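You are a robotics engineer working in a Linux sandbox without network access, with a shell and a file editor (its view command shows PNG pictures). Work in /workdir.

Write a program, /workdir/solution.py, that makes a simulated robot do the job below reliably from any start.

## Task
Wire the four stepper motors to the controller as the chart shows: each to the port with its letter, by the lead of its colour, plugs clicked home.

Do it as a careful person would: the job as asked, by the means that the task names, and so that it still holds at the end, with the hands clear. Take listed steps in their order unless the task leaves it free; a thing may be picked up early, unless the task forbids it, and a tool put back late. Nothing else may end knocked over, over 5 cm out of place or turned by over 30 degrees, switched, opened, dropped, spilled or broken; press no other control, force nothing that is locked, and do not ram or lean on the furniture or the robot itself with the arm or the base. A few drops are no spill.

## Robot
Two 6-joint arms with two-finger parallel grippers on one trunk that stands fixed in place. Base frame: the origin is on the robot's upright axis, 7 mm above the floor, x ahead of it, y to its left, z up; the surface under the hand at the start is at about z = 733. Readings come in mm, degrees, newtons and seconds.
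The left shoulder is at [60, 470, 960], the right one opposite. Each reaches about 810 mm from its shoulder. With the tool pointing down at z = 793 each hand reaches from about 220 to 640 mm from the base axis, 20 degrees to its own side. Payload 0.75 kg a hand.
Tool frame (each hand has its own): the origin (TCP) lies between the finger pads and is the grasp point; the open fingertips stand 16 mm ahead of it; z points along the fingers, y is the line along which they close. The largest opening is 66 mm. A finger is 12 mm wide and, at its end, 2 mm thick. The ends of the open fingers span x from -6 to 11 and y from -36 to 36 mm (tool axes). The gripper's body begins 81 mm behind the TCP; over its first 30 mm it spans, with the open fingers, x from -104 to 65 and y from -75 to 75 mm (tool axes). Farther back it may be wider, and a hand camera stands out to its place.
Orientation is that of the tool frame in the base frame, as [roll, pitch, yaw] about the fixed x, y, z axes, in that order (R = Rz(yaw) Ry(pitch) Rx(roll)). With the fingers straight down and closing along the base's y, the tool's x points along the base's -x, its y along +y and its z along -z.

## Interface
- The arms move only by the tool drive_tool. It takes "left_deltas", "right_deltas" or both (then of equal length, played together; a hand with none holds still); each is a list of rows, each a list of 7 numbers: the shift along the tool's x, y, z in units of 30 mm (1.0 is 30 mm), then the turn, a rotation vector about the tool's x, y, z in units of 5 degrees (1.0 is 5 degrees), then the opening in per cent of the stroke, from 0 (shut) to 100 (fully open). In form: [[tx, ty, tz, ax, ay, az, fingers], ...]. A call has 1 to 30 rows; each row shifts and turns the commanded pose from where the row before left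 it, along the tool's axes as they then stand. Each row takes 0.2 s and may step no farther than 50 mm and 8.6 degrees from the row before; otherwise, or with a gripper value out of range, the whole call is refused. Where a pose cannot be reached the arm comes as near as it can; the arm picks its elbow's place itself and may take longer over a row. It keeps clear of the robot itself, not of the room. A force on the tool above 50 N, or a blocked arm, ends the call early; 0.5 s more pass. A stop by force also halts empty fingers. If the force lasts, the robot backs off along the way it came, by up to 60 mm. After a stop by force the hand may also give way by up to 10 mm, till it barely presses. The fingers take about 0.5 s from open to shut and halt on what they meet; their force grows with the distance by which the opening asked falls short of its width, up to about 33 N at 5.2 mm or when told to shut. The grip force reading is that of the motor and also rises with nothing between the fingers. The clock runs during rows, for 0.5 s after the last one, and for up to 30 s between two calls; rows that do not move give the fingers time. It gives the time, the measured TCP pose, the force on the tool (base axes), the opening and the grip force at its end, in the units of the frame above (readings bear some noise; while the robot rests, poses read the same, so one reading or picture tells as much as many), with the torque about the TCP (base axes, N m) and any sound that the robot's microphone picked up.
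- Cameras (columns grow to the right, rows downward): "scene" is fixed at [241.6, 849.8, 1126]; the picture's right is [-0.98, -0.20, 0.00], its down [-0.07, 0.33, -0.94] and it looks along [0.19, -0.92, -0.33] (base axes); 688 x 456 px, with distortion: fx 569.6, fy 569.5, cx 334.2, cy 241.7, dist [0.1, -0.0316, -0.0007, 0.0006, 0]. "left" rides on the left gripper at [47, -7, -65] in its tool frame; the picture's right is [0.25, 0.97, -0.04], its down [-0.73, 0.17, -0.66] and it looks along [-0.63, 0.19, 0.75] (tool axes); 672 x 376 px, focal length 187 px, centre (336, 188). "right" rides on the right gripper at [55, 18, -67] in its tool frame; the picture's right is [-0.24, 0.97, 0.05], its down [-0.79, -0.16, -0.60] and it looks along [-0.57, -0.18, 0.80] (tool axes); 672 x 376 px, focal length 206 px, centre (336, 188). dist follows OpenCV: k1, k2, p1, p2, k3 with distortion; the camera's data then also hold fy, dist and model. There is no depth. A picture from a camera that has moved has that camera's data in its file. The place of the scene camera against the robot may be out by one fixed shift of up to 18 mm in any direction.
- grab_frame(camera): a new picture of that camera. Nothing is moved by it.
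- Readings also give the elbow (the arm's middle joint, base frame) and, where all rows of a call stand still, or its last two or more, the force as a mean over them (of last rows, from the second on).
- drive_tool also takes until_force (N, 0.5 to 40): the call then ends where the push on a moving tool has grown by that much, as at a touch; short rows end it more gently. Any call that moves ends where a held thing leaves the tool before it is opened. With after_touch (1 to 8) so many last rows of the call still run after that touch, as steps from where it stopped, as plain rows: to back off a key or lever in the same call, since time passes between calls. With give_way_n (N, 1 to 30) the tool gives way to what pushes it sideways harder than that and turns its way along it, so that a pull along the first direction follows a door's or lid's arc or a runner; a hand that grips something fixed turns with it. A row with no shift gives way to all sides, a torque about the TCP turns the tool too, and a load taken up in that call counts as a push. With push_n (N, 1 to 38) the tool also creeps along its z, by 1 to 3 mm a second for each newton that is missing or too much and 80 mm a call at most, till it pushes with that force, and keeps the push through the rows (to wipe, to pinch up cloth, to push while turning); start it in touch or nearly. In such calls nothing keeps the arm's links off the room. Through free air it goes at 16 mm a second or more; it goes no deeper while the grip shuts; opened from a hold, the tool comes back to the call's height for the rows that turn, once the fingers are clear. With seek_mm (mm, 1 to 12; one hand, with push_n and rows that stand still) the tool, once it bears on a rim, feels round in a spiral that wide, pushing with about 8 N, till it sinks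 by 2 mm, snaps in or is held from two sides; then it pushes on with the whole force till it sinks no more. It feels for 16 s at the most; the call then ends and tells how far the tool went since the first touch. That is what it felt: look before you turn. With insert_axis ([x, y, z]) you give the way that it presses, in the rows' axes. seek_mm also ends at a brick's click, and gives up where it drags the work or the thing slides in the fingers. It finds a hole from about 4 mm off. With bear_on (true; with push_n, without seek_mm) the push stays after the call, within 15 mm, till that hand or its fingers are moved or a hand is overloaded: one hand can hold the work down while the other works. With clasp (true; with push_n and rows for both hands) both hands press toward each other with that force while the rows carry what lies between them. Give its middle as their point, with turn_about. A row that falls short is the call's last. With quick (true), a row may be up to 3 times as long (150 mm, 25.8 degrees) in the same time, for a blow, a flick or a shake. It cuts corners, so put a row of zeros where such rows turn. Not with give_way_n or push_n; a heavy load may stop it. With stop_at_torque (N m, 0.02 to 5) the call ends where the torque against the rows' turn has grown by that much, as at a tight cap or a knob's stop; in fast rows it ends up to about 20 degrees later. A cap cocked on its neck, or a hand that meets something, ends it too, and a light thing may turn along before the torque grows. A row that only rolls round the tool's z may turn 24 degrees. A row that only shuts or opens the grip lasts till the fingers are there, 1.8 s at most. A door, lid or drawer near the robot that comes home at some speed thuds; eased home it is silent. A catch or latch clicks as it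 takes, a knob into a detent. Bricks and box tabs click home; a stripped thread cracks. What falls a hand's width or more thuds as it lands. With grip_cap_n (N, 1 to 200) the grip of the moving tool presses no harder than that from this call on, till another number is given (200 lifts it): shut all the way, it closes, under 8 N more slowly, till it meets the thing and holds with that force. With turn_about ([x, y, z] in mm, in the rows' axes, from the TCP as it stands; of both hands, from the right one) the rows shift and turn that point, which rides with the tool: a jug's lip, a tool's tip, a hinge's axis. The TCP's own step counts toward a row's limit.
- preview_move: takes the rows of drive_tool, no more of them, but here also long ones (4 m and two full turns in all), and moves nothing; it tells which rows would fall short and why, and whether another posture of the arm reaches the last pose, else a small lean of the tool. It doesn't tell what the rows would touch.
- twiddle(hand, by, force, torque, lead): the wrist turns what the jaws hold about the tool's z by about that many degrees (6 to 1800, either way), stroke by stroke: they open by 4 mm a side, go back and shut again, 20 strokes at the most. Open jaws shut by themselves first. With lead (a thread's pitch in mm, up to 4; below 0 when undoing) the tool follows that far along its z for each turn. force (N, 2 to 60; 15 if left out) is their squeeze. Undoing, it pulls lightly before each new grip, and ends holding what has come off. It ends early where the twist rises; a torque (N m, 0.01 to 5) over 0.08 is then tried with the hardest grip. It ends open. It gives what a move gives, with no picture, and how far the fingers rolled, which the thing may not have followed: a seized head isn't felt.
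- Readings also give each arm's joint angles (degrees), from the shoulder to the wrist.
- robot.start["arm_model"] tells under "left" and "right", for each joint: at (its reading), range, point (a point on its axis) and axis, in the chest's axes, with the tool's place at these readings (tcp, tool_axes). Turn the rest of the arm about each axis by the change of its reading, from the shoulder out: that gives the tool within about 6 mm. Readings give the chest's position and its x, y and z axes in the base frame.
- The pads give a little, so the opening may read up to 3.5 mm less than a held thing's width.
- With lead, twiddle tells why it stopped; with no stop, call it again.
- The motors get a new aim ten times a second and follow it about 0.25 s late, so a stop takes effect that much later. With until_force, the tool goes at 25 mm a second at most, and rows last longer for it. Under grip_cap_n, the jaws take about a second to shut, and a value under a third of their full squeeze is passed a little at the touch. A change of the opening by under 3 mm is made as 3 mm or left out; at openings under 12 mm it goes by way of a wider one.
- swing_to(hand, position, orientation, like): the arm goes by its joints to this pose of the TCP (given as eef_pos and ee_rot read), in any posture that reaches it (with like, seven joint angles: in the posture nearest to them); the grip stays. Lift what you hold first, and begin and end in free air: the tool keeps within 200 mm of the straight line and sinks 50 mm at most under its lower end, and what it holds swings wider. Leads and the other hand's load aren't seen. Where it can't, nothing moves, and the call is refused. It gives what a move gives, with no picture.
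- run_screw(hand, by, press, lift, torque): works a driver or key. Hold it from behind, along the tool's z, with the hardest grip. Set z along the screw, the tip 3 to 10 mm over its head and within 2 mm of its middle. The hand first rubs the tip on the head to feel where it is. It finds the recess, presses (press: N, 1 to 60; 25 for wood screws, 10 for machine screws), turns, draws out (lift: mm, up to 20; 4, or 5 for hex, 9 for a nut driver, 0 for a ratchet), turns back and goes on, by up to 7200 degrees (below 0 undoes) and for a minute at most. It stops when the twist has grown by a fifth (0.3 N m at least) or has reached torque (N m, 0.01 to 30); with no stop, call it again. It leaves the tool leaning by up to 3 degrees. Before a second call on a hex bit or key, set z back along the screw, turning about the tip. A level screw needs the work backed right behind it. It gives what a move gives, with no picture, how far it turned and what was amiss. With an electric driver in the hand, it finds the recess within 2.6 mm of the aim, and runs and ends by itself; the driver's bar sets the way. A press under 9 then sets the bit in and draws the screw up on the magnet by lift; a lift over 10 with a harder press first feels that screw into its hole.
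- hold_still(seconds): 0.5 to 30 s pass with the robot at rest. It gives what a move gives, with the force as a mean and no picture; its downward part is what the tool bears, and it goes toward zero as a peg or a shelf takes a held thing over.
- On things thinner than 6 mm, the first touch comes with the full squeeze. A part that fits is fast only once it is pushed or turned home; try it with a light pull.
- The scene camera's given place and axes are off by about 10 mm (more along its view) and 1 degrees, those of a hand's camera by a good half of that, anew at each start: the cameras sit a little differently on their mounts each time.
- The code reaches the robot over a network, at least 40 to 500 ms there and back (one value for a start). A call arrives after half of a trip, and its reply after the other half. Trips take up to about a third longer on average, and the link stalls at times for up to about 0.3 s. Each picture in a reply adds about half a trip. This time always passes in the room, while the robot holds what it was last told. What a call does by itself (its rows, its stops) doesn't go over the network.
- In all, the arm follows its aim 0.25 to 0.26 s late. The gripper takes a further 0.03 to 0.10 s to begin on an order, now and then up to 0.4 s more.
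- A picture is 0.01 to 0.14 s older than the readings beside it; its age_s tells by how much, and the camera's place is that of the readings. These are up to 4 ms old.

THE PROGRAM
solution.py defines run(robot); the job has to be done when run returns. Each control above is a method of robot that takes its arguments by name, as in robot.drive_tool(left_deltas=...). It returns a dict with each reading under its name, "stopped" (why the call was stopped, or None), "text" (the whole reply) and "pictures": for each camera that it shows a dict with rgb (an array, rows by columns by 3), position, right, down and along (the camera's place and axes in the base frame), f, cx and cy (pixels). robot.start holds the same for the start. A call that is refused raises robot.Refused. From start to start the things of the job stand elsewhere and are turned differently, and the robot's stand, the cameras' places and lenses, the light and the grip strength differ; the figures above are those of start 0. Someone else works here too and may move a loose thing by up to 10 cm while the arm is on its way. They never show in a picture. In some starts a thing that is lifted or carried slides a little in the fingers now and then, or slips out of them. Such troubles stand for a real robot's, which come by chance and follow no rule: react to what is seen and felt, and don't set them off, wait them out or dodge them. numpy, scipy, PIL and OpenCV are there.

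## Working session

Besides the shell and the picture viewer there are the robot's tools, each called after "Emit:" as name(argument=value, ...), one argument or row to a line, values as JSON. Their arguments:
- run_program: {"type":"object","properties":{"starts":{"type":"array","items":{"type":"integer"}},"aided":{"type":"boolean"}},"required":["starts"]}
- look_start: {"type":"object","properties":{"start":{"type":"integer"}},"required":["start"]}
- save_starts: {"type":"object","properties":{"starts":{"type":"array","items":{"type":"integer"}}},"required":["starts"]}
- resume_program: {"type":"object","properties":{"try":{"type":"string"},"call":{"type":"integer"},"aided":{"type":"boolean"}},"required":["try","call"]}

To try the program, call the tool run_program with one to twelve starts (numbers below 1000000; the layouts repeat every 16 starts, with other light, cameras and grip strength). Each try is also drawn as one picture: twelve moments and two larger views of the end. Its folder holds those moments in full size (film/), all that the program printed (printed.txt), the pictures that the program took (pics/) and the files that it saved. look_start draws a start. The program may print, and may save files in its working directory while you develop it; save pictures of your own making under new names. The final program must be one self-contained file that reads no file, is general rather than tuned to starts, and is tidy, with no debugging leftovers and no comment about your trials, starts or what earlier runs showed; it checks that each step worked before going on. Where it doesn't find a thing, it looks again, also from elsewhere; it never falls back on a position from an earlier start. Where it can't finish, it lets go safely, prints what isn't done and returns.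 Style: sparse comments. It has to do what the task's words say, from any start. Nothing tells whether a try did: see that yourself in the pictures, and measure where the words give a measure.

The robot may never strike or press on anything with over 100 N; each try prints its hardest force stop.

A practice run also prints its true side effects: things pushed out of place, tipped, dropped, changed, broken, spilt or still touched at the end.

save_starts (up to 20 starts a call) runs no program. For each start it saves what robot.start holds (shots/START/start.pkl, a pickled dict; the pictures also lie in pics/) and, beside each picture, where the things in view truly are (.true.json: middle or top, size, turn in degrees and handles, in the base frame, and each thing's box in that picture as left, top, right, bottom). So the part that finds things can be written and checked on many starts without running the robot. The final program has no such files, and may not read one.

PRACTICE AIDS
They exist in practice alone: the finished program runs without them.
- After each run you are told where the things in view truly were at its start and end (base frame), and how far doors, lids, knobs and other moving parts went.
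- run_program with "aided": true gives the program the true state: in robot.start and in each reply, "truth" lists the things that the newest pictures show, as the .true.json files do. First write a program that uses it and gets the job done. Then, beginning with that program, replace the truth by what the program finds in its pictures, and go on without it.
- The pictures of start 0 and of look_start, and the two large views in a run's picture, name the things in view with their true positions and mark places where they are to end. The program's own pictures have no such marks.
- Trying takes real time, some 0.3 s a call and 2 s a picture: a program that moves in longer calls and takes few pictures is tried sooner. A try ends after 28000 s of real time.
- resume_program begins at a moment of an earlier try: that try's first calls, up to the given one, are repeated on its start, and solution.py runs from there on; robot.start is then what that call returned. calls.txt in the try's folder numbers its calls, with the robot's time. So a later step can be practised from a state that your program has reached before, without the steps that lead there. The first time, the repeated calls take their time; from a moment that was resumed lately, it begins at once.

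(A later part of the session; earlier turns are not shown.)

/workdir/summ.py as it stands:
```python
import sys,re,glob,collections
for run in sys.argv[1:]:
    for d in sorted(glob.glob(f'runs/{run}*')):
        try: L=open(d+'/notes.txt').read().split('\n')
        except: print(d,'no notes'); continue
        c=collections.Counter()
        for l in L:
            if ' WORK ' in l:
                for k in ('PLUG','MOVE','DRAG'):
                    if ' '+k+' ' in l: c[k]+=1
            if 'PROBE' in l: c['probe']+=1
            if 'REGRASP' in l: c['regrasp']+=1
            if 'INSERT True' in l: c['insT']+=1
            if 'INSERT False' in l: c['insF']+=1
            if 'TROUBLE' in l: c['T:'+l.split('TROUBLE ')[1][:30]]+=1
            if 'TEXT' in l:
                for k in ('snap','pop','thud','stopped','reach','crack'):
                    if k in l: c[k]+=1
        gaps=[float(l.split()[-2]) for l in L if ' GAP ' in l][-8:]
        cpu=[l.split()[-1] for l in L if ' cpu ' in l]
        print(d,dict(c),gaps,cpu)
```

Emit:
run_program(
  starts=[47,32,48,49,50,51,52,53,54,55,57,58],
  aided=true,
)

```text
start 47: the simulator could not run this start; take another

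start 32: the program ran to its end; ended at 821 s after 480 calls; force stops 0; side effects: none; picture: runs/027_start32/film.png
truly, at the start (base frame, mm): green motor lead middle [355.0, 122.0, 736.0]; green motor plug middle [394.0, 367.0, 740.0], turned 1.0 degrees; green motor plug middle [267.0, -108.0, 740.0], turned 153.0 degrees; yellow motor lead middle [335.0, 34.0, 736.0]; yellow motor plug middle [281.0, 275.0, 740.0], turned -2.0 degrees; yellow motor plug middle [380.0, -209.0, 740.0], turned -170.0 degrees; blue motor lead middle [498.0, 138.0, 736.0]; blue motor plug middle [483.0, 374.0, 740.0], turned 14.0 degrees; blue motor plug middle [440.0, -78.0, 740.0], turned 130.0 degrees; red motor lead middle [510.0, 123.0, 736.0]; red motor plug middle [423.0, 346.0, 740.0], turned 33.0 degrees; red motor plug middle [500.0, -115.0, 740.0], turned 163.0 degrees; dusting brush middle [327.0, 485.0, 788.0], turned -133.0 degrees; dropper bottle middle [259.0, 430.0, 786.0], turned -122.0 degrees
truly, at the end (base frame, mm): green motor lead middle [406.0, 145.0, 744.0]; green motor plug middle [527.0, 218.0, 762.0], turned -87.0 degrees; green motor plug middle [537.0, 57.0, 762.0], turned -86.0 degrees; yellow motor lead middle [462.0, 59.0, 755.0]; yellow motor plug middle [523.0, 261.0, 761.0], turned -86.0 degrees; yellow motor plug middle [550.0, -136.0, 763.0], turned -90.0 degrees; blue motor lead middle [427.0, 60.0, 744.0]; blue motor plug middle [530.0, 173.0, 762.0], turned -85.0 degrees; blue motor plug middle [546.0, -72.0, 763.0], turned -89.0 degrees; red motor lead middle [431.0, 130.0, 744.0]; red motor plug middle [520.0, 306.0, 762.0], turned -88.0 degrees; red motor plug middle [542.0, -8.0, 763.0], turned -86.0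 degrees; dropper bottle middle [259.0, 430.0, 786.0], turned -122.0 degrees; dusting brush middle [327.0, 485.0, 788.0], turned -133.0 degrees; cleaning caddy middle [480.0, 578.0, 754.0], turned -52.0 degrees
All eight plugs are home.

start 48: the simulator could not run this start; take another

start 49: the program ran to its end; ended at 913 s after 518 calls; force stops 0; side effects: none; picture: runs/027_start49/film.png
truly, at the start (base frame, mm): green motor lead middle [283.0, 2.0, 750.0]; green motor plug middle [299.0, 231.0, 754.0], turned -24.0 degrees; green motor plug middle [300.0, -232.0, 754.0], turned 164.0 degrees; yellow motor lead middle [337.0, -75.0, 750.0]; yellow motor plug middle [346.0, 174.0, 754.0], turned -2.0 degrees; yellow motor plug middle [331.0, -324.0, 754.0], turned 178.0 degrees; blue motor lead middle [386.0, -35.0, 750.0]; blue motor plug middle [429.0, 207.0, 754.0], turned -11.0 degrees; blue motor plug middle [408.0, -275.0, 754.0], turned -177.0 degrees; red motor lead middle [515.0, -68.0, 750.0]; red motor plug middle [505.0, 169.0, 754.0], turned 34.0 degrees; red motor plug middle [522.0, -297.0, 754.0], turned -149.0 degrees; dropper bottle middle [320.0, 321.0, 802.0], turned -91.0 degrees; dusting brush middle [291.0, 369.0, 803.0], turned -77.0 degrees
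truly, at the end (base frame, mm): green motor lead middle [404.0, 18.0, 761.0]; green motor plug middle [531.0, 80.0, 777.0], turned -92.0 degrees; green motor plug middle [527.0, -81.0, 777.0], turned -91.0 degrees; yellow motor lead middle [455.0, -74.0, 767.0]; yellow motor plug middle [532.0, 124.0, 777.0], turned -91.0 degrees; yellow motor plug middle [522.0, -275.0, 777.0], turned -92.0 degrees; blue motor lead middle [416.0, -85.0, 758.0]; blue motor plug middle [530.0, 37.0, 776.0], turned -91.0 degrees; blue motor plug middle [523.0, -210.0, 777.0], turned -93.0 degrees; red motor lead middle [429.0, 14.0, 758.0]; red motor plug middle [533.0, 167.0, 777.0], turned -90.0 degrees; red motor plug middle [525.0, -145.0, 777.0], turned -91.0 degrees; dusting brush middle [291.0, 369.0, 803.0], turned -77.0 degrees; dropper bottle middle [320.0, 321.0, 802.0], turned -91.0 degrees; grease pot middle [294.0, 441.0, 781.0], turned -85.0 degrees; bed glue stick middle [342.0, 538.0, 797.0], turned -125.0 degrees
All eight plugs are home.

start 50: the simulator could not run this start; take another

start 51: the simulator could not run this start; take another

start 52: the program ran to its end; ended at 707 s after 412 calls; force stops 0; side effects: none; picture: runs/027_start52/film.png
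truly, at the start (base frame, mm): green motor lead middle [300.0, 105.0, 750.0]; green motor plug middle [257.0, 343.0, 753.0], turned 3.0 degrees; green motor plug middle [372.0, -129.0, 753.0], turned -178.0 degrees; yellow motor lead middle [311.0, 4.0, 749.0]; yellow motor plug middle [329.0, 244.0, 753.0], turned -27.0 degrees; yellow motor plug middle [257.0, -230.0, 753.0], turned 154.0 degrees; blue motor lead middle [352.0, 90.0, 749.0]; blue motor plug middle [371.0, 323.0, 753.0], turned 10.0 degrees; blue motor plug middle [400.0, -151.0, 753.0], turned -167.0 degrees; red motor lead middle [458.0, -1.0, 749.0]; red motor plug middle [431.0, 229.0, 753.0], turned 40.0 degrees; red motor plug middle [483.0, -222.0, 753.0], turned -143.0 degrees; dropper bottle middle [355.0, 408.0, 795.0], turned -97.0 degrees; dusting brush middle [286.0, 478.0, 796.0], turned -96.0 degrees
truly, at the end (base frame, mm): green motor lead middle [439.0, 73.0, 765.0]; green motor plug middle [531.0, 168.0, 775.0], turned -90.0 degrees; green motor plug middle [533.0, 6.0, 776.0], turned -89.0 degrees; yellow motor lead middle [459.0, 10.0, 762.0]; yellow motor plug middle [529.0, 209.0, 775.0], turned -85.0 degrees; yellow motor plug middle [535.0, -188.0, 776.0], turned -91.0 degrees; blue motor lead middle [426.0, 19.0, 758.0]; blue motor plug middle [532.0, 124.0, 775.0], turned -89.0 degrees; blue motor plug middle [534.0, -124.0, 776.0], turned -89.0 degrees; red motor lead middle [430.0, 94.0, 756.0]; red motor plug middle [530.0, 253.0, 775.0], turned -88.0 degrees; red motor plug middle [533.0, -58.0, 775.0], turned -92.0 degrees; dusting brush middle [286.0, 478.0, 796.0], turned -96.0 degrees; dropper bottle middle [355.0, 408.0, 795.0], turned -97.0 degrees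; grease pot middle [276.0, 556.0, 776.0], turned -67.0 degrees; bed glue stick middle [346.0, 606.0, 790.0], turned -90.0 degrees
All eight plugs are home.

start 53: the program ran to its end; ended at 743 s after 451 calls; force stops 0; side effects: none; picture: runs/027_start53/film.png
truly, at the start (base frame, mm): green motor lead middle [331.0, 24.0, 746.0]; green motor plug middle [367.0, 248.0, 750.0], turned -53.0 degrees; green motor plug middle [331.0, -218.0, 750.0], turned 171.0 degrees; yellow motor lead middle [397.0, -56.0, 746.0]; yellow motor plug middle [338.0, 180.0, 750.0], turned 24.0 degrees; yellow motor plug middle [362.0, -292.0, 750.0], turned 159.0 degrees; blue motor lead middle [446.0, 53.0, 746.0]; blue motor plug middle [406.0, 295.0, 750.0], turned 3.0 degrees; blue motor plug middle [508.0, -187.0, 750.0], turned -174.0 degrees; red motor lead middle [532.0, -53.0, 746.0]; red motor plug middle [504.0, 184.0, 750.0], turned -9.0 degrees; red motor plug middle [560.0, -297.0, 750.0], turned 167.0 degrees; dropper bottle middle [283.0, 330.0, 793.0], turned -92.0 degrees; dusting brush middle [315.0, 380.0, 794.0], turned -98.0 degrees; grease pot middle [293.0, 456.0, 773.0], turned -83.0 degrees; cleaning caddy middle [514.0, 442.0, 762.0], turned -125.0 degrees
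truly, at the end (base frame, mm): green motor lead middle [416.0, 23.0, 756.0]; green motor plug middle [542.0, 100.0, 772.0], turned -89.0 degrees; green motor plug middle [545.0, -61.0, 773.0], turned -88.0 degrees; yellow motor lead middle [469.0, -59.0, 760.0]; yellow motor plug middle [541.0, 143.0, 772.0], turned -88.0 degrees; yellow motor plug middle [549.0, -256.0, 773.0], turned -90.0 degrees; blue motor lead middle [450.0, -51.0, 756.0]; blue motor plug middle [543.0, 57.0, 772.0], turned -89.0 degrees; blue motor plug middle [547.0, -191.0, 772.0], turned -88.0 degrees; red motor lead middle [447.0, 27.0, 753.0]; red motor plug middle [540.0, 186.0, 772.0], turned -87.0 degrees; red motor plug middle [546.0, -126.0, 773.0], turned -90.0 degrees; dusting brush middle [315.0, 380.0, 794.0], turned -98.0 degrees; dropper bottle middle [283.0, 330.0, 793.0], turned -92.0 degrees; grease pot middle [293.0, 456.0, 773.0], turned -83.0 degrees; bed glue stick middle [370.0, 519.0, 788.0], turned -130.0 degrees
All eight plugs are home.

start 54: the simulator could not run this start; take another

start 55: the program ran to its end; ended at 774 s after 403 calls; force stops 0; side effects: none; picture: runs/027_start55/film.png
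truly, at the start (base frame, mm): green motor lead middle [298.0, -10.0, 749.0]; green motor plug middle [311.0, 228.0, 753.0], turned -7.0 degrees; green motor plug middle [295.0, -251.0, 753.0], turned 173.0 degrees; yellow motor lead middle [384.0, -39.0, 749.0]; yellow motor plug middle [335.0, 185.0, 753.0], turned 0.0 degrees; yellow motor plug middle [362.0, -259.0, 753.0], turned 157.0 degrees; blue motor lead middle [498.0, 43.0, 749.0]; blue motor plug middle [505.0, 291.0, 753.0], turned -1.0 degrees; blue motor plug middle [492.0, -205.0, 753.0], turned 179.0 degrees; red motor lead middle [496.0, -65.0, 750.0]; red motor plug middle [456.0, 181.0, 753.0], turned 11.0 degrees; red motor plug middle [559.0, -305.0, 753.0], turned -167.0 degrees; dropper bottle middle [283.0, 324.0, 798.0], turned -43.0 degrees; dusting brush middle [347.0, 356.0, 799.0], turned -126.0 degrees
truly, at the end (base frame, mm): green motor lead middle [421.0, 34.0, 758.0]; green motor plug middle [542.0, 104.0, 775.0], turned -86.0 degrees; green motor plug middle [547.0, -57.0, 776.0], turned -88.0 degrees; yellow motor lead middle [474.0, -53.0, 762.0]; yellow motor plug middle [541.0, 147.0, 775.0], turned -86.0 degrees; yellow motor plug middle [553.0, -251.0, 776.0], turned -90.0 degrees; blue motor lead middle [465.0, -18.0, 760.0]; blue motor plug middle [544.0, 63.0, 775.0], turned -90.0 degrees; blue motor plug middle [551.0, -186.0, 776.0], turned -90.0 degrees; red motor lead middle [468.0, -3.0, 757.0]; red motor plug middle [539.0, 189.0, 775.0], turned -86.0 degrees; dusting brush middle [347.0, 356.0, 799.0], turned -126.0 degrees; dropper bottle middle [283.0, 324.0, 798.0], turned -43.0 degrees; grease pot middle [277.0, 464.0, 778.0], turned -55.0 degrees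; bed glue stick middle [271.0, 523.0, 793.0], turned -41.0 degrees; cleaning caddy middle [502.0, 494.0, 766.0], turned -82.0 degrees
All eight plugs are home.

start 57: the program ran to its end; ended at 884 s after 473 calls; force stops 0; side effects: none; picture: runs/027_start57/film.png
truly, at the start (base frame, mm): green motor lead middle [328.0, -6.0, 750.0]; green motor plug middle [335.0, 236.0, 754.0], turned -8.0 degrees; green motor plug middle [247.0, -219.0, 754.0], turned 135.0 degrees; yellow motor lead middle [435.0, 28.0, 750.0]; yellow motor plug middle [455.0, 256.0, 754.0], turned -44.0 degrees; yellow motor plug middle [412.0, -208.0, 754.0], turned 145.0 degrees; blue motor lead middle [387.0, -52.0, 751.0]; blue motor plug middle [461.0, 185.0, 754.0], turned -8.0 degrees; blue motor plug middle [362.0, -295.0, 754.0], turned -170.0 degrees; red motor lead middle [522.0, -7.0, 750.0]; red motor plug middle [501.0, 239.0, 754.0], turned 4.0 degrees; red motor plug middle [477.0, -238.0, 754.0], turned 130.0 degrees; dropper bottle middle [341.0, 290.0, 803.0], turned -101.0 degrees; dusting brush middle [313.0, 397.0, 805.0], turned -94.0 degrees
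truly, at the end (base frame, mm): green motor lead middle [404.0, 24.0, 761.0]; green motor plug middle [536.0, 87.0, 777.0], turned -94.0 degrees; green motor plug middle [523.0, -73.0, 777.0], turned -94.0 degrees; yellow motor lead middle [454.0, -59.0, 760.0]; yellow motor plug middle [539.0, 130.0, 777.0], turned -92.0 degrees; yellow motor plug middle [509.0, -268.0, 777.0], turned -95.0 degrees; blue motor lead middle [441.0, -49.0, 760.0]; blue motor plug middle [532.0, 43.0, 778.0], turned -95.0 degrees; blue motor plug middle [513.0, -203.0, 777.0], turned -93.0 degrees; red motor lead middle [442.0, 8.0, 758.0]; red motor plug middle [542.0, 175.0, 776.0], turned -92.0 degrees; red motor plug middle [518.0, -138.0, 777.0], turned -94.0 degrees; dusting brush middle [313.0, 397.0, 805.0], turned -94.0 degrees; dropper bottle middle [341.0, 291.0, 803.0], turned -101.0 degrees; grease pot middle [340.0, 521.0, 781.0], turned -103.0 degrees; bed glue stick middle [405.0, 588.0, 798.0], turned -38.0 degrees
All eight plugs are home.

start 58: the program ran to its end; ended at 771 s after 415 calls; force stops 0; side effects: none; picture: runs/027_start58/film.png
truly, at the start (base frame, mm): green motor lead middle [292.0, 145.0, 740.0]; green motor plug middle [269.0, 387.0, 745.0], turned -3.0 degrees; green motor plug middle [281.0, -88.0, 745.0], turned 153.0 degrees; yellow motor lead middle [334.0, 40.0, 740.0]; yellow motor plug middle [322.0, 289.0, 745.0], turned 1.0 degrees; yellow motor plug middle [346.0, -209.0, 745.0], turned -177.0 degrees; blue motor lead middle [369.0, 93.0, 741.0]; blue motor plug middle [345.0, 339.0, 745.0], turned 3.0 degrees; blue motor plug middle [437.0, -139.0, 745.0], turned -142.0 degrees; red motor lead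 middle [435.0, 91.0, 742.0]; red motor plug middle [418.0, 332.0, 745.0], turned 26.0 degrees; red motor plug middle [381.0, -148.0, 745.0], turned 162.0 degrees; dropper bottle middle [255.0, 446.0, 794.0], turned -59.0 degrees; dusting brush middle [298.0, 492.0, 795.0], turned -66.0 degrees; cleaning caddy middle [481.0, 533.0, 759.0], turned -93.0 degrees; grease pot middle [254.0, 577.0, 772.0], turned -117.0 degrees
truly, at the end (base frame, mm): green motor lead middle [388.0, 149.0, 752.0]; green motor plug middle [512.0, 221.0, 767.0], turned -87.0 degrees; green motor plug middle [517.0, 61.0, 768.0], turned -87.0 degrees; yellow motor lead middle [443.0, 64.0, 757.0]; yellow motor plug middle [510.0, 265.0, 767.0], turned -87.0 degrees; yellow motor plug middle [523.0, -133.0, 767.0], turned -91.0 degrees; blue motor lead middle [412.0, 76.0, 748.0]; blue motor plug middle [513.0, 177.0, 767.0], turned -89.0 degrees; blue motor plug middle [521.0, -69.0, 768.0], turned -89.0 degrees; red motor lead middle [416.0, 142.0, 749.0]; red motor plug middle [508.0, 309.0, 767.0], turned -87.0 degrees; red motor plug middle [519.0, -4.0, 768.0], turned -89.0 degrees; dropper bottle middle [255.0, 446.0, 794.0], turned -59.0 degrees; dusting brush middle [298.0, 492.0, 795.0], turned -66.0 degrees; cleaning caddy middle [481.0, 533.0, 759.0], turned -93.0 degrees
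All eight plugs are home.
```

```bash
cd /workdir; ls -d runs/027*; for s in 47 48 50 51 54; do ls -la runs/027_start$s 2>&1 | head -12; done; python3 summ.py 027; df -h /workdir /tmp | cat; du -sh runs; free -g; nproc
```

```text
runs/027_start32
runs/027_start47
runs/027_start48
runs/027_start49
runs/027_start50
runs/027_start51
runs/027_start52
runs/027_start53
runs/027_start54
runs/027_start55
runs/027_start57
runs/027_start58
total 120
drwxr-xr-x  4 agent agent  4096 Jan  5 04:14 .
drwxr-xr-x 96 agent agent  4096 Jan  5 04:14 ..
drwxr-xr-x  2 agent agent  4096 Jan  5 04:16 .link
-rw-r--r--  1 agent agent 12429 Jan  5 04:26 notes.txt
drwxr-xr-x  2 agent agent  4096 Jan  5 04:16 pics
-rw-r--r--  1 agent agent     0 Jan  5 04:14 printed.txt
-rw-r--r--  1 agent agent 89642 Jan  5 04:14 solution.py
total 120
drwxr-xr-x  4 agent agent  4096 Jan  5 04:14 .
drwxr-xr-x 96 agent agent  4096 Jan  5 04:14 ..
drwxr-xr-x  2 agent agent  4096 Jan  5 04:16 .link
-rw-r--r--  1 agent agent 13639 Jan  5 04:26 notes.txt
drwxr-xr-x  2 agent agent  4096 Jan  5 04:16 pics
-rw-r--r--  1 agent agent     0 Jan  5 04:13 printed.txt
-rw-r--r--  1 agent agent 89642 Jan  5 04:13 solution.py
total 116
drwxr-xr-x  4 agent agent  4096 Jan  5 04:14 .
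drwxr-xr-x 96 agent agent  4096 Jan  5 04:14 ..
drwxr-xr-x  2 agent agent  4096 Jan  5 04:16 .link
-rw-r--r--  1 agent agent 10260 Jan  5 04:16 notes.txt
drwxr-xr-x  2 agent agent  4096 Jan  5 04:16 pics
-rw-r--r--  1 agent agent     0 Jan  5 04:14 printed.txt
-rw-r--r--  1 agent agent 89642 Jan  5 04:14 solution.py
total 116
drwxr-xr-x  4 agent agent  4096 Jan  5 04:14 .
drwxr-xr-x 96 agent agent  4096 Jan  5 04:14 ..
drwxr-xr-x  2 agent agent  4096 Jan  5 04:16 .link
-rw-r--r--  1 agent agent 12061 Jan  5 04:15 notes.txt
drwxr-xr-x  2 agent agent  4096 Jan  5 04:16 pics
-rw-r--r--  1 agent agent     0 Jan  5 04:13 printed.txt
-rw-r--r--  1 agent agent 89642 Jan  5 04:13 solution.py
total 116
drwxr-xr-x  4 agent agent  4096 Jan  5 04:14 .
drwxr-xr-x 96 agent agent  4096 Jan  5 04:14 ..
drwxr-xr-x  2 agent agent  4096 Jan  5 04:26 .link
-rw-r--r--  1 agent agent 11996 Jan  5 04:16 notes.txt
drwxr-xr-x  2 agent agent  4096 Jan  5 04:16 pics
-rw-r--r--  1 agent agent     0 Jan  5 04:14 printed.txt
-rw-r--r--  1 agent agent 89642 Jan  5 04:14 solution.py
runs/027_start32 {'PLUG': 8, 'probe': 8, 'snap': 8, 'insT': 8, 'MOVE': 3, 'DRAG': 1} [0.67, 0.63, 0.67, 0.17, 0.5, -0.15, 1.06, 0.36] ['71.22']
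runs/027_start47 {'PLUG': 1} [] []
runs/027_start48 {'PLUG': 1, 'probe': 1} [] []
runs/027_start49 {'DRAG': 2, 'MOVE': 2, 'PLUG': 8, 'probe': 8, 'snap': 8, 'insT': 8} [0.37, 0.64, 0.23, 0.12, 0.66, 0.06, 0.55, 0.9] ['69.81']
runs/027_start50 {'MOVE': 1} [] []
runs/027_start51 {'MOVE': 1} [] []
runs/027_start52 {'PLUG': 8, 'snap': 8, 'probe': 9, 'insT': 8, 'MOVE': 1} [0.54, 0.13, 0.79, 0.07, 0.18, -0.05, 1.33, 0.38] ['64.58']
runs/027_start53 {'DRAG': 2, 'PLUG': 8, 'snap': 8, 'probe': 8, 'insT': 8, 'MOVE': 1} [0.55, 0.61, 0.37, -0.22, 0.54, -0.06, 0.3, 0.65] ['68.53']
runs/027_start54 {'MOVE': 1} [] []
runs/027_start55 {'PLUG': 8, 'probe': 8, 'snap': 8, 'insT': 8, 'MOVE': 1} [0.92, 0.58, 0.9, 0.03, 0.47, -0.13, 0.51, 0.59] ['63.66']
runs/027_start57 {'DRAG': 2, 'PLUG': 8, 'probe': 11, 'snap': 8, 'insT': 8, 'MOVE': 1} [0.13, 0.23, 0.15, -0.13, 0.45, -0.01, 0.8, 1.13] ['67.18']
runs/027_start58 {'PLUG': 8, 'probe': 9, 'snap': 8, 'insT': 8, 'MOVE': 1} [0.65, 0.6, 0.1, 0.08, 0.3, 0.17, 0.58, 0.34] ['66.15']
Filesystem      Size  Used Avail Use% Mounted on
/dev/vda        252G  4.4G   77G   6% /
/dev/vda        252G  4.4G   77G   6% /
3.0G	runs
               total        used        free      shared  buff/cache   available
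Mem:               3           0           3           0           0           3
Swap:              0           0           0
2
```

View /workdir/runs/027_start55/film.png

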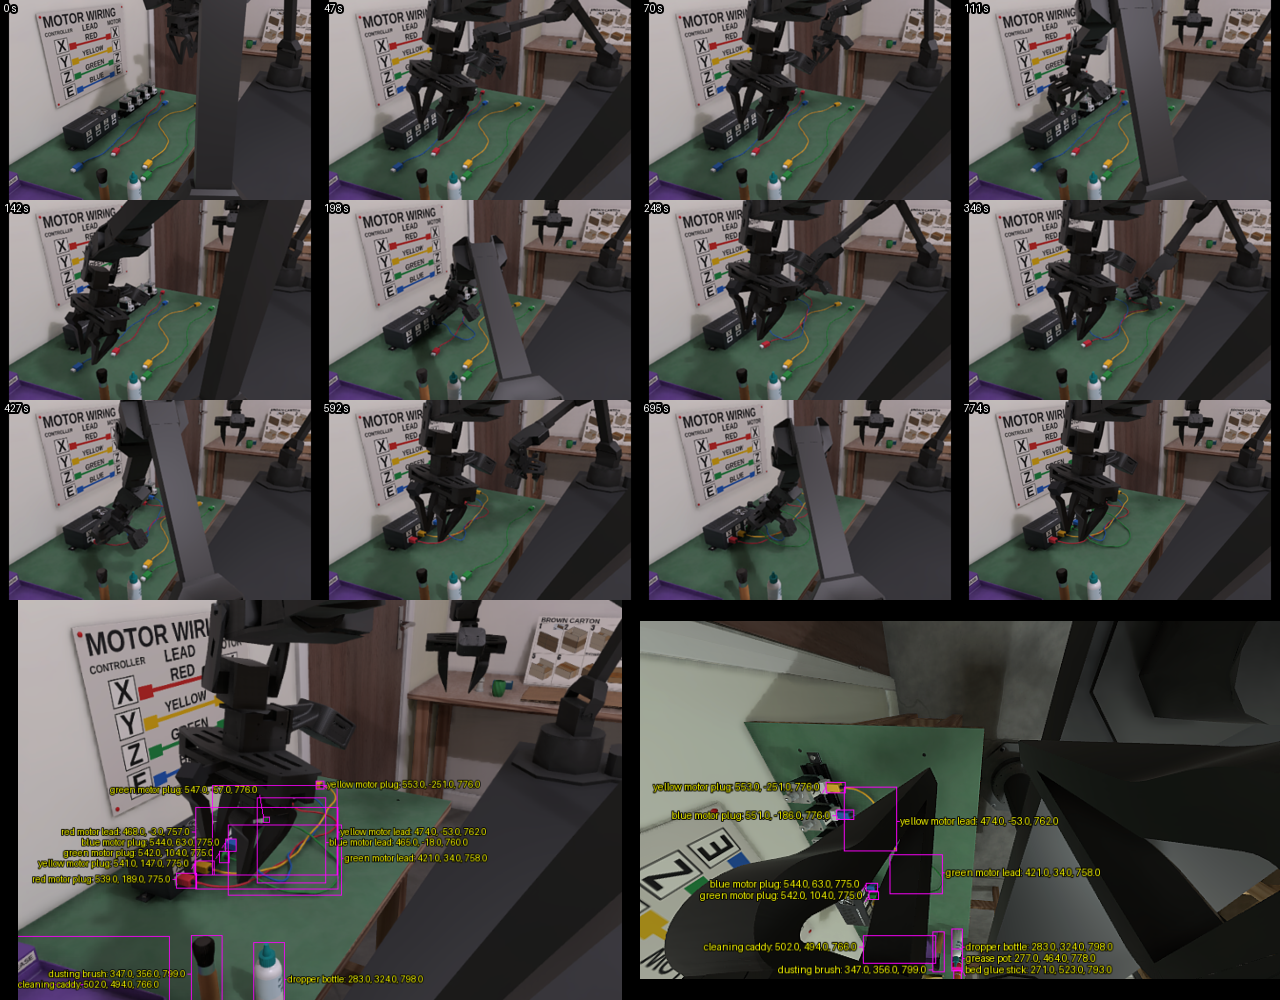

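```bash
cd /workdir && (dmesg 2>&1 | tail -5); free -m; for s in 47 48 50 51 54; do tail -n 2 runs/027_start$s/notes.txt | cut -c1-200; done; cat src/d_bench.py src/f_ground.py; cat off.py
```

```text
bash: line 411: dmesg: command not found
               total        used        free      shared  buff/cache   available
Mem:            3984         347        3540          13         327        3637
Swap:              0           0           0
 155.4 #77 held [ 0.25 -0.16  2.66 -0.06 -5.09  1.  ]
 158.6 #80 sight left controller (343, 1.0, array([ 0.12,  0.09, -0.18, -0.04, -0.19, -0.03]))
 176.4 #89   push 12 0 [ 6.26 -0.29 -0.44] [-21.1   0.    4.2] [-2.7  -0.01 -1.55 -1.91  0.24  1.36]
 176.4 #89 PROBE [0.  0.4] [ 2.05 -0.56 -0.35] [ 6.26 -0.29 -0.44]
 136.0 #63   plug 20 0.95 1.0 [ 0.44  2.92 -0.79  7.79 -2.62 -8.47]
 136.0 #63 WORK red lead to X of the controller [399.99 186.1  750.16] 161.03 MOVE left 10
 152.1 #75   down 1 [ 0.64 -0.26  1.04] [-11.2 -12.4   4.7]
 153.5 #76 width 17.0 clearance 0
 153.0 #75   down 1 [ 0.93 -0.34  1.28] [1.5 0.3 3.8]
 154.4 #76 width 16.76 clearance 0

# ---------------------------------------------------------------- the bench, and the arms' errors against it

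ROWS = (Controller(), Motors())
ARM_SPREAD = np.r_[2, 1, 1, 3, 3, 3, 1e-3, 0.05, 0.05, 0.2, 0.2, 0.5, 6, 6, 8, 0.6, 0.6, 0.6]
SOCKET_HEIGHT = 28.5


class Bench:
    """Fits the two rows of sockets and both arms' joint and camera errors to all sightings of the rows."""

    def __init__(self):
        n = len(ARM_SPREAD)
        self.of_arm = {hand: np.arange(n) + k * n for k, hand in enumerate(HANDS)}
        self.of_row = {row: np.arange(5) + 2 * n + 5 * k for k, row in enumerate(ROWS)}
        self.mean = np.r_[np.zeros(2 * n), [0, 0, 0, 0, 0.96] * 2]
        self.spread = np.r_[ARM_SPREAD, ARM_SPREAD, [1e3, 1e3, 1e3, 30, 0.05] * 2]
        self.x = self.mean.copy()
        self.terms, self.seen = [], set()

    def row_pose(self, row):
        x = self.x[self.of_row[row]]
        return level(x[:3], x[3])

    def socket(self, row, k):
        return self.row_pose(row) @ pose(row.port(k, self.x[self.of_row[row][4]]))

    @property
    def size(self):
        return np.mean([self.x[self.of_row[row][4]] for row in ROWS])

    @property
    def frame(self):
        """Midway between the rows, on the bench top."""
        return between(*map(self.row_pose, ROWS), 0.5) @ pose(-EZ * SOCKET_HEIGHT)

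    @property
    def height(self):
        return self.frame[2, 3]

    def on_mat(self, points):
        p = apply(inv(self.frame), points)
        return (p[..., 0] > -300) & (p[..., 0] < -10) & (abs(p[..., 1]) < 300)

    def expect(self, view, x):
        """A row's pose in a view's camera frame, and its size, for the arm's and the row's unknowns x."""
        error, place = x[:-5], x[-5:]
        cam = view.arm.true_tool(view.q, error) @ view.mount @ step(error[-6:])
        return inv(cam) @ level(place[:3], place[3]), place[4]

    def find(self, view, row):
        """A row's fit in a view; None unless it shows well."""
        T, size, best = inv(view.cam) @ self.row_pose(row), self.x[self.of_row[row][4]], None
        spread = np.repeat([3, 0.7, 0.01], (3, 3, 1))
        if self.seen >= {row, view.arm}:
            fits = (Fit([(view, row)], slide(view, row, T, size, reach), size, spread * (1 + reach / 3))
                    for reach in (0, 4, 10))
        else:
            fits = [search_row(view, row, size)]
        for fit in fits:
            note("sight", view.arm.hand, row.name, fit and (fit.count, round(fit.share, 2), unstep(inv(T) @ fit.T)))  #dbg
            if fit and fit.count > 50 and fit.share > (best.share if best else 0.72):
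                best = fit
                if fit.share > 0.87:
                    break
        return best

    def sight(self, view, row):
        """Looks for a row in a view and learns from it."""
        fit, index = self.find(view, row), np.r_[self.of_arm[view.arm.hand], self.of_row[row]]
        if fit is None:
            return False
        if row not in self.seen:
            self.mean[index[-5:-2]] = self.x[index[-5:-2]] = (view.cam @ fit.T)[:3, 3]
        self.seen |= {row, view.arm}

        def misfit(x):
            T, size = self.expect(view, x)
            return np.r_[unstep(inv(fit.T) @ T), size - fit.size]

        self.learn(index, misfit, fit.covariance + np.diag([0.5] * 3 + [0.2] * 3 + [0.006]) ** 2)
        return True

    def sight_fingers(self, views):
        """Learns how the camera sits on the hand."""
        mount, fit = views[0].mount, search_fingers(views)
        note("fingers", fit.count, fit.share, unstep(views[0].in_tool @ fit.T), unstep(inv(mount @ fit.T)))  #dbg
        if fit.share > 0.6:
            self.learn(self.of_arm[views[0].arm.hand][-6:], lambda x: unstep(inv(mount @ step(x) @ fit.T)),
                       fit.covariance[:6, :6] + np.diag([0.25] * 3 + [0.3] * 3) ** 2)
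        for view in views:
            view.maps.clear()

    def learn(self, index, misfit, covariance):
        self.terms.append({"index": index, "misfit": misfit, "at": np.inf,
                           "whiten": np.linalg.inv(np.linalg.cholesky(covariance))})
        for n in range(5):
            normal, gradient = np.diag(self.spread ** -2.0), (self.x - self.mean) / self.spread ** 2
            for term in self.terms:
                i, x = term["index"], self.x[term["index"]]
                if np.abs(x - term["at"]).max() > 1.5:
                    term["at"], term["slope"] = x, term["whiten"] @ jacobian(term["misfit"], x)[1]
                r, J = term["whiten"] @ term["misfit"](x), term["slope"]
                weight = 1 if n == 0 and term is self.terms[-1] else 1 / (1 + r @ r / 40)
                normal[np.ix_(i, i)] += weight * J.T @ J
                gradient[i] += weight * J.T @ r
            change = np.linalg.solve(normal, gradient)
            self.x = self.x - change
            if n and np.abs(change).max() < 0.05:
                break



# ---------------------------------------------------------------- what stands in the hand's way

def skin(near, far, spacing=7):
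    """Points all over the sides of a prism between two outlines."""
    def fill(a, b):
        return np.linspace(a, b, int(norm(a - b).max() / spacing) + 2)

    rings = fill(np.array(near, float), np.array(far, float))
    return np.concatenate([fill(ring[k - 1], ring[k])[1:] for ring in rings for k in range(len(ring))])


def hand_points(opening):
    parts = []
    for side in (1, -1):
        sections = [s[[0, 1, 3, 2]] for s in finger_sections(opening, side)]
        parts += [skin(near, far, 5) for near, far in zip(sections, sections[1:])]
    for half, outline in ((62, ((-30, -81), (30, -81), (30, -150), (-30, -150))),
                          (30, ((30, -56), (72, -56), (72, -110), (30, -110))),
                          (23, ((-102, -94), (-60, -78), (-30, -110), (-113, -116)))):
        parts.append(skin(*([(x, y, z) for x, z in outline] for y in (half, -half))))
    return np.concatenate(parts)


def touches(points, plugs):
    low = points[points[:, 2] < max((P[2, 3] for P in plugs), default=0) + 6]
    return any((abs(apply(inv(P), low) + [13, 0, 3]) < [19, 7.5, 9]).all(1).any() for P in plugs)


def disc(radius):
    return cv2.getStructuringElement(cv2.MORPH_ELLIPSE, (2 * radius + 1,) * 2)


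class Ground:
    """Heights over the bench: the rows by their shapes, and anything else that isn't mat or lead as tall."""
    mm, tall = 3.0, 120.0
    xs, ys = np.arange(0, 720, mm), np.arange(-560, 680, mm)

    def __init__(self, bench, views):
        self.bench, self.plugs = bench, []
        self.grid = level_grid(self.xs, self.ys, bench.height + 3)
        flat = cv2.medianBlur(self.mosaic("flat", views, 4), 5) > 0.45
        x, y, _ = np.moveaxis(apply(inv(bench.frame), self.grid), -1, 0)
        front = -150 - (flat & (abs(y) < 200) & (x < -150)).sum() * self.mm ** 2 / 400
        right = -(flat & (abs(x + 160) < 100) & (y < 0)).sum() * self.mm ** 2 / 200
        self.inland = np.minimum(x - front, y - right)
        note("edges", front, right)  #dbg
        by_rows = (x > -18) & (y < 275) & (y > -310)
        things = np.uint8(~flat & (self.inland > 3) & ~by_rows)
        things = cv2.dilate(cv2.erode(things, disc(2)), disc(3))
        heights = np.float32(np.where(things, self.tall, -2))
        heights[x > 115] = 1000
        for row in ROWS:
            for box in sorted(row.boxes(bench.size), key=lambda box: box[1, 2]):
                points = apply(bench.row_pose(row), corners(*box))
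                fill_hull(heights, self.cells(points), float(points[:, 2].max() - bench.height + 3))
        self.heights = cv2.dilate(heights, disc(1))

    def mosaic(self, name, views, sharpness):
        """A map of the whole bench; the views that look down most steeply on a place count most."""
        votes = total = 0
        for view in views:
            sight = view.cam[:3, 3] - self.grid
            weight = view.at("clear", self.grid) * (sight[..., 2] / norm(sight)) ** sharpness
            votes, total = votes + weight * view.at(name, self.grid), total + weight
        return np.float32(votes / (total + 0.1 ** sharpness))

    def cord(self, colour, views):
        return (self.mosaic(colour, views, 16) > 0.25) & (self.inland > 0) & (self.heights < self.tall)

    def depth(self, cord):
        """How far back a cord lies where it passes the rows."""
        p = apply(inv(self.bench.frame), self.grid[cord])
        return np.mean([*p[(abs(p[:, 1]) < 225) & (p[:, 0] < 0), 0], 0])

    def cord_end(self, cord, start):
        """Follows a cord from near start to where it is last seen."""
        if not cord.any():
            return None
        band = cv2.dilate(np.uint8(cord), disc(3))
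        _, labels = cv2.connectedComponents(band)
        cord = cord & (labels == np.bincount(labels[cord]).argmax())
        distance = np.where(cord, norm(self.grid - start), np.inf)
        reached = np.uint8(distance == distance.min())
        last = reached > 0
        while (cord & (reached == 0)).any():
            last = cord & (reached == 0)
            reached = cv2.dilate(reached, np.ones((3, 3), np.uint8)) & band
        return pose(self.grid[last][0])

    def cells(self, points):
        return (points[..., :2] - [self.xs[0], self.ys[0]]) / self.mm

    def value(self, image, points):
        c, r = np.clip(np.round(self.cells(points)), 0, [len(self.xs) - 1, len(self.ys) - 1]).astype(int).T
        return image[r, c]

    def clear(self, poses, points):
        """Whether these points of the tool keep off everything, the other plugs too, in all these poses."""
        return not any((p[:, 2] - self.bench.height < self.value(self.heights, p)).any() or touches(p, self.plugs)
                       for p in (apply(T, points) for T in poses))
import glob,pickle,sys,time
for f in sorted(glob.glob('/workdir/src/[a-y]_*.py')): exec(compile(open(f).read(),f,'exec'))
np.set_printoptions(precision=2,suppress=True,linewidth=200)
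from mont import mont
QUIET=[1]
def note(*a):
    if not QUIET[0]: print(*a)
class FakeArm:
    def __init__(s,hand,model,bench): s.hand=hand;s.chain=Chain(model,[0,0,960]);s.bench=bench;s.mat_tint=np.array([-.28,-.1])
    @property
    def error(s): return s.bench.x[s.bench.of_arm[s.hand]]
    def true_tool(s,q,e=None):
        e=s.error if e is None else e
        return s.chain.tool(q+e[:6]+e[6:12]*s.chain.weight(q))
def load_old(run):
    L,M,am=pickle.load(open(run+'/log.pkl','rb')); b=Bench(); A={h:FakeArm(h,am[h],b) for h in HANDS}; V={h:[] for h in HANDS}
    for l in L:
        h=l['h']
        if h=='scene': continue
        a=A[h];r=l['r'];a.q=a.chain.joints(pose(r[h+'_eef_pos'],Rotation.from_euler('xyz',r[h+'_ee_rot'],degrees=True).as_matrix()));a.width=r[h+'_width']
        if a.q is None: a.q=np.array(r[h+'_joint angles'])[JOINTS]
        v=View(l['pic'],a);v.truth=l['truth'];V[h].append(v)
    return b,V
def big(v,s=3): return cv2.resize(np.ascontiguousarray(v.rgb[...,::-1]).astype('u1'),None,fx=s,fy=s,interpolation=cv2.INTER_CUBIC)
def dots(im,uv,s,c,r=20):
    for p in uv: cv2.circle(im,tuple(np.round(((p+.5)*s-.5)*16).astype(int).tolist()),r,c,-1,cv2.LINE_AA,4)
def crop(im,c,w,h):
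    return cv2.getRectSubPix(im,(w,h),(float(c[0]),float(c[1])))
def load(run):
    L=pickle.load(open(run+'/log.pkl','rb')); b=Bench(); A={h:FakeArm(h,L['model'][h],b) for h in HANDS}; V=[]
    fs=[f for f in glob.glob(run+'/pics/*.png') if int(f.split('/')[-1].split('_')[0])>0 and 'scene' not in f.split('/')[-1]]
    fs.sort(key=lambda f:int(f.split('/')[-1].split('_')[0]))
    for l,f in zip(L['views'],fs[max(len(fs)-len(L['views']),0):]):
        a=A[l['hand']];a.q=l['q'];a.width=l['width'];a.mat_tint=l['tint']
        v=View(dict(l['pic'],rgb=cv2.imread(f)[...,::-1]),a);v.truth=l['truth'];v.n=l['n'];v.x=l['x'];v.file=f;V.append(v)
    b.x=L['views'][-1]['x'].copy(); b.log=L; b.arms=A
    return b,V
def tagged(b,V,tag): return [v for v,l in zip(V,b.log['views']) if l.get('tag')==tag]
LOG={'views':[{}]}
def offline_job(run):
    b,V=load(run); j=Job.__new__(Job); j.bench=b; j.arms=[]; j.hand=hand_points(OPEN); j.ends=[]; j.arm=None
    for h in HANDS:
        a=Arm.__new__(Arm); a.hand=h;a.side=SIDE[h];a.bench=b;a.chain=b.arms[h].chain; j.arms.append(a)
    return j,b,V
def truth_plugs(v,colour=None):
    out=[]
    for t in v.truth or []:
        if 'plug' in t['name'] and (colour is None or t['name'].startswith(colour)):
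            out.append(level(t['centre'],t['yaw']+90)@pose(R=turn(EY*(90-t['tilt'])))@pose(EX*12.5*t['size'][2]/43))
    return out
def draw_plug(im,v,P,s,c,size=1,th=1):
    for box in PlugShape.solids[:2]:
        C=corners(*box)*size; uv=v.pixels(apply(inv(v.cam)@P,C))
        for i in range(8):
            for j in range(i):
                if bin(i^j).count('1')==1: cv2.line(im,*[tuple(np.round(((uv[k]+.5)*s-.5)*16).astype(int).tolist()) for k in (i,j)],c,th,cv2.LINE_AA,4)
def show(run,ns,s=2,w=520,h=400,cols=3,out='v/m.jpg',bv=None,draw=True):
    b,V=bv or load(run); ims=[]
    for v,l in zip(V,b.log['views']):
        if v.n in ns:
            im=big(v,s); c=v.centre*s
            for col,g,sp,P,x in l.get('plugs',[]):
                b.x=x
                if draw: draw_plug(im,v,P,s,(255,0,255),b.size)
                c=v.pixels(apply(inv(v.cam)@P,-8*EX))*s
            im=crop(im,c,w,h); cv2.putText(im,str(v.n),(5,20),0,.7,(255,255,255),2); ims.append(im)
    while len(ims)%cols: ims.append(ims[0]*0)
    cv2.imwrite(out,np.vstack([np.hstack(ims[i:i+cols]) for i in range(0,len(ims),cols)]),[1,88])
if 'fit_lying' not in globals():
    def fit_lying(v,c,P): return fit_plug(v,c,[P, P @ pose(EZ * 2, turn(EX * 90))], LYING)
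import re
def job_at(run,n,jbv=None):
    j,b,V=jbv or offline_job(run); notes=open(run+'/notes.txt').read()
    if not hasattr(j,'ground'):
        ne=int(re.search(r'#(\d+) edges',notes)[1]); j.ground=Ground(b,[v for v in V if v.n<=ne and v.cam[2,2]<-.3])
    m=re.search(r'#%d WORK (\w+) lead to (\w) of the (\w+) \[(.*?)\] (\S+)'%n,notes); c,l,rn=m[1],m[2],m[3]
    j.view=[v for v in V if v.n<=n][-1]
    e=End(c,ROWS[rn=='motors'],l,('XYZE','ZXEY')[rn=='motors'].index(l)); e.other=End(c,ROWS[rn!="motors"],l,("XYZE","ZXEY")[rn!="motors"].index(l)); e.place=level([float(x) for x in m[4].split()],float(m[5]))
    j.ground.plugs=[P for P in truth_plugs(j.view) if norm(P[:3,3]-e.place[:3,3])>12]
    return j,b,V,e
def draw_ground(j,e,extra=()):
    g=j.ground; im=cv2.applyColorMap(np.uint8(np.clip(g.heights+20+10*(g.inland>0),0,170)*1.5),cv2.COLORMAP_VIRIDIS); im=cv2.resize(im,None,fx=3,fy=3,interpolation=cv2.INTER_NEAREST)
    for P,c in [(P,(255,255,255)) for P in g.plugs]+[(e.place,(0,0,255))]+[(P,(0,255,255)) for P in extra]:
        for box in PlugShape.solids: fill_hull(im,g.cells(apply(P,corners(*box)))*3+1,c)
    return np.ascontiguousarray(im.transpose(1,0,2)[::-1,::-1][:570])
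def full(run,ns,cols=2,out='v/m.jpg',bv=None,s=1):
    b,V=bv or load(run); ims=[]; notes=open(run+'/notes.txt').read()
    for v,l in zip(V,b.log['views']):
        if v.n in ns:
            im=big(v,s); cv2.putText(im,str(v.n),(5,360*s),0,.7,(255,255,255),2); ims.append(im)
            m=re.search(r'#%d drag \S+ \[(.*?)\] \[(.*?)\]'%v.n,notes)
            if m:
                a,c=[tuple((v.pixels(apply(inv(v.cam),[float(x) for x in m[k].split()]))*s).astype(int).tolist()) for k in (1,2)]; cv2.arrowedLine(im,a,c,(255,0,255),1)
    while len(ims)%cols: ims.append(ims[0]*0)
    cv2.imwrite(out,np.vstack([np.hstack(ims[i:i+cols]) for i in range(0,len(ims),cols)]),[1,88])
```

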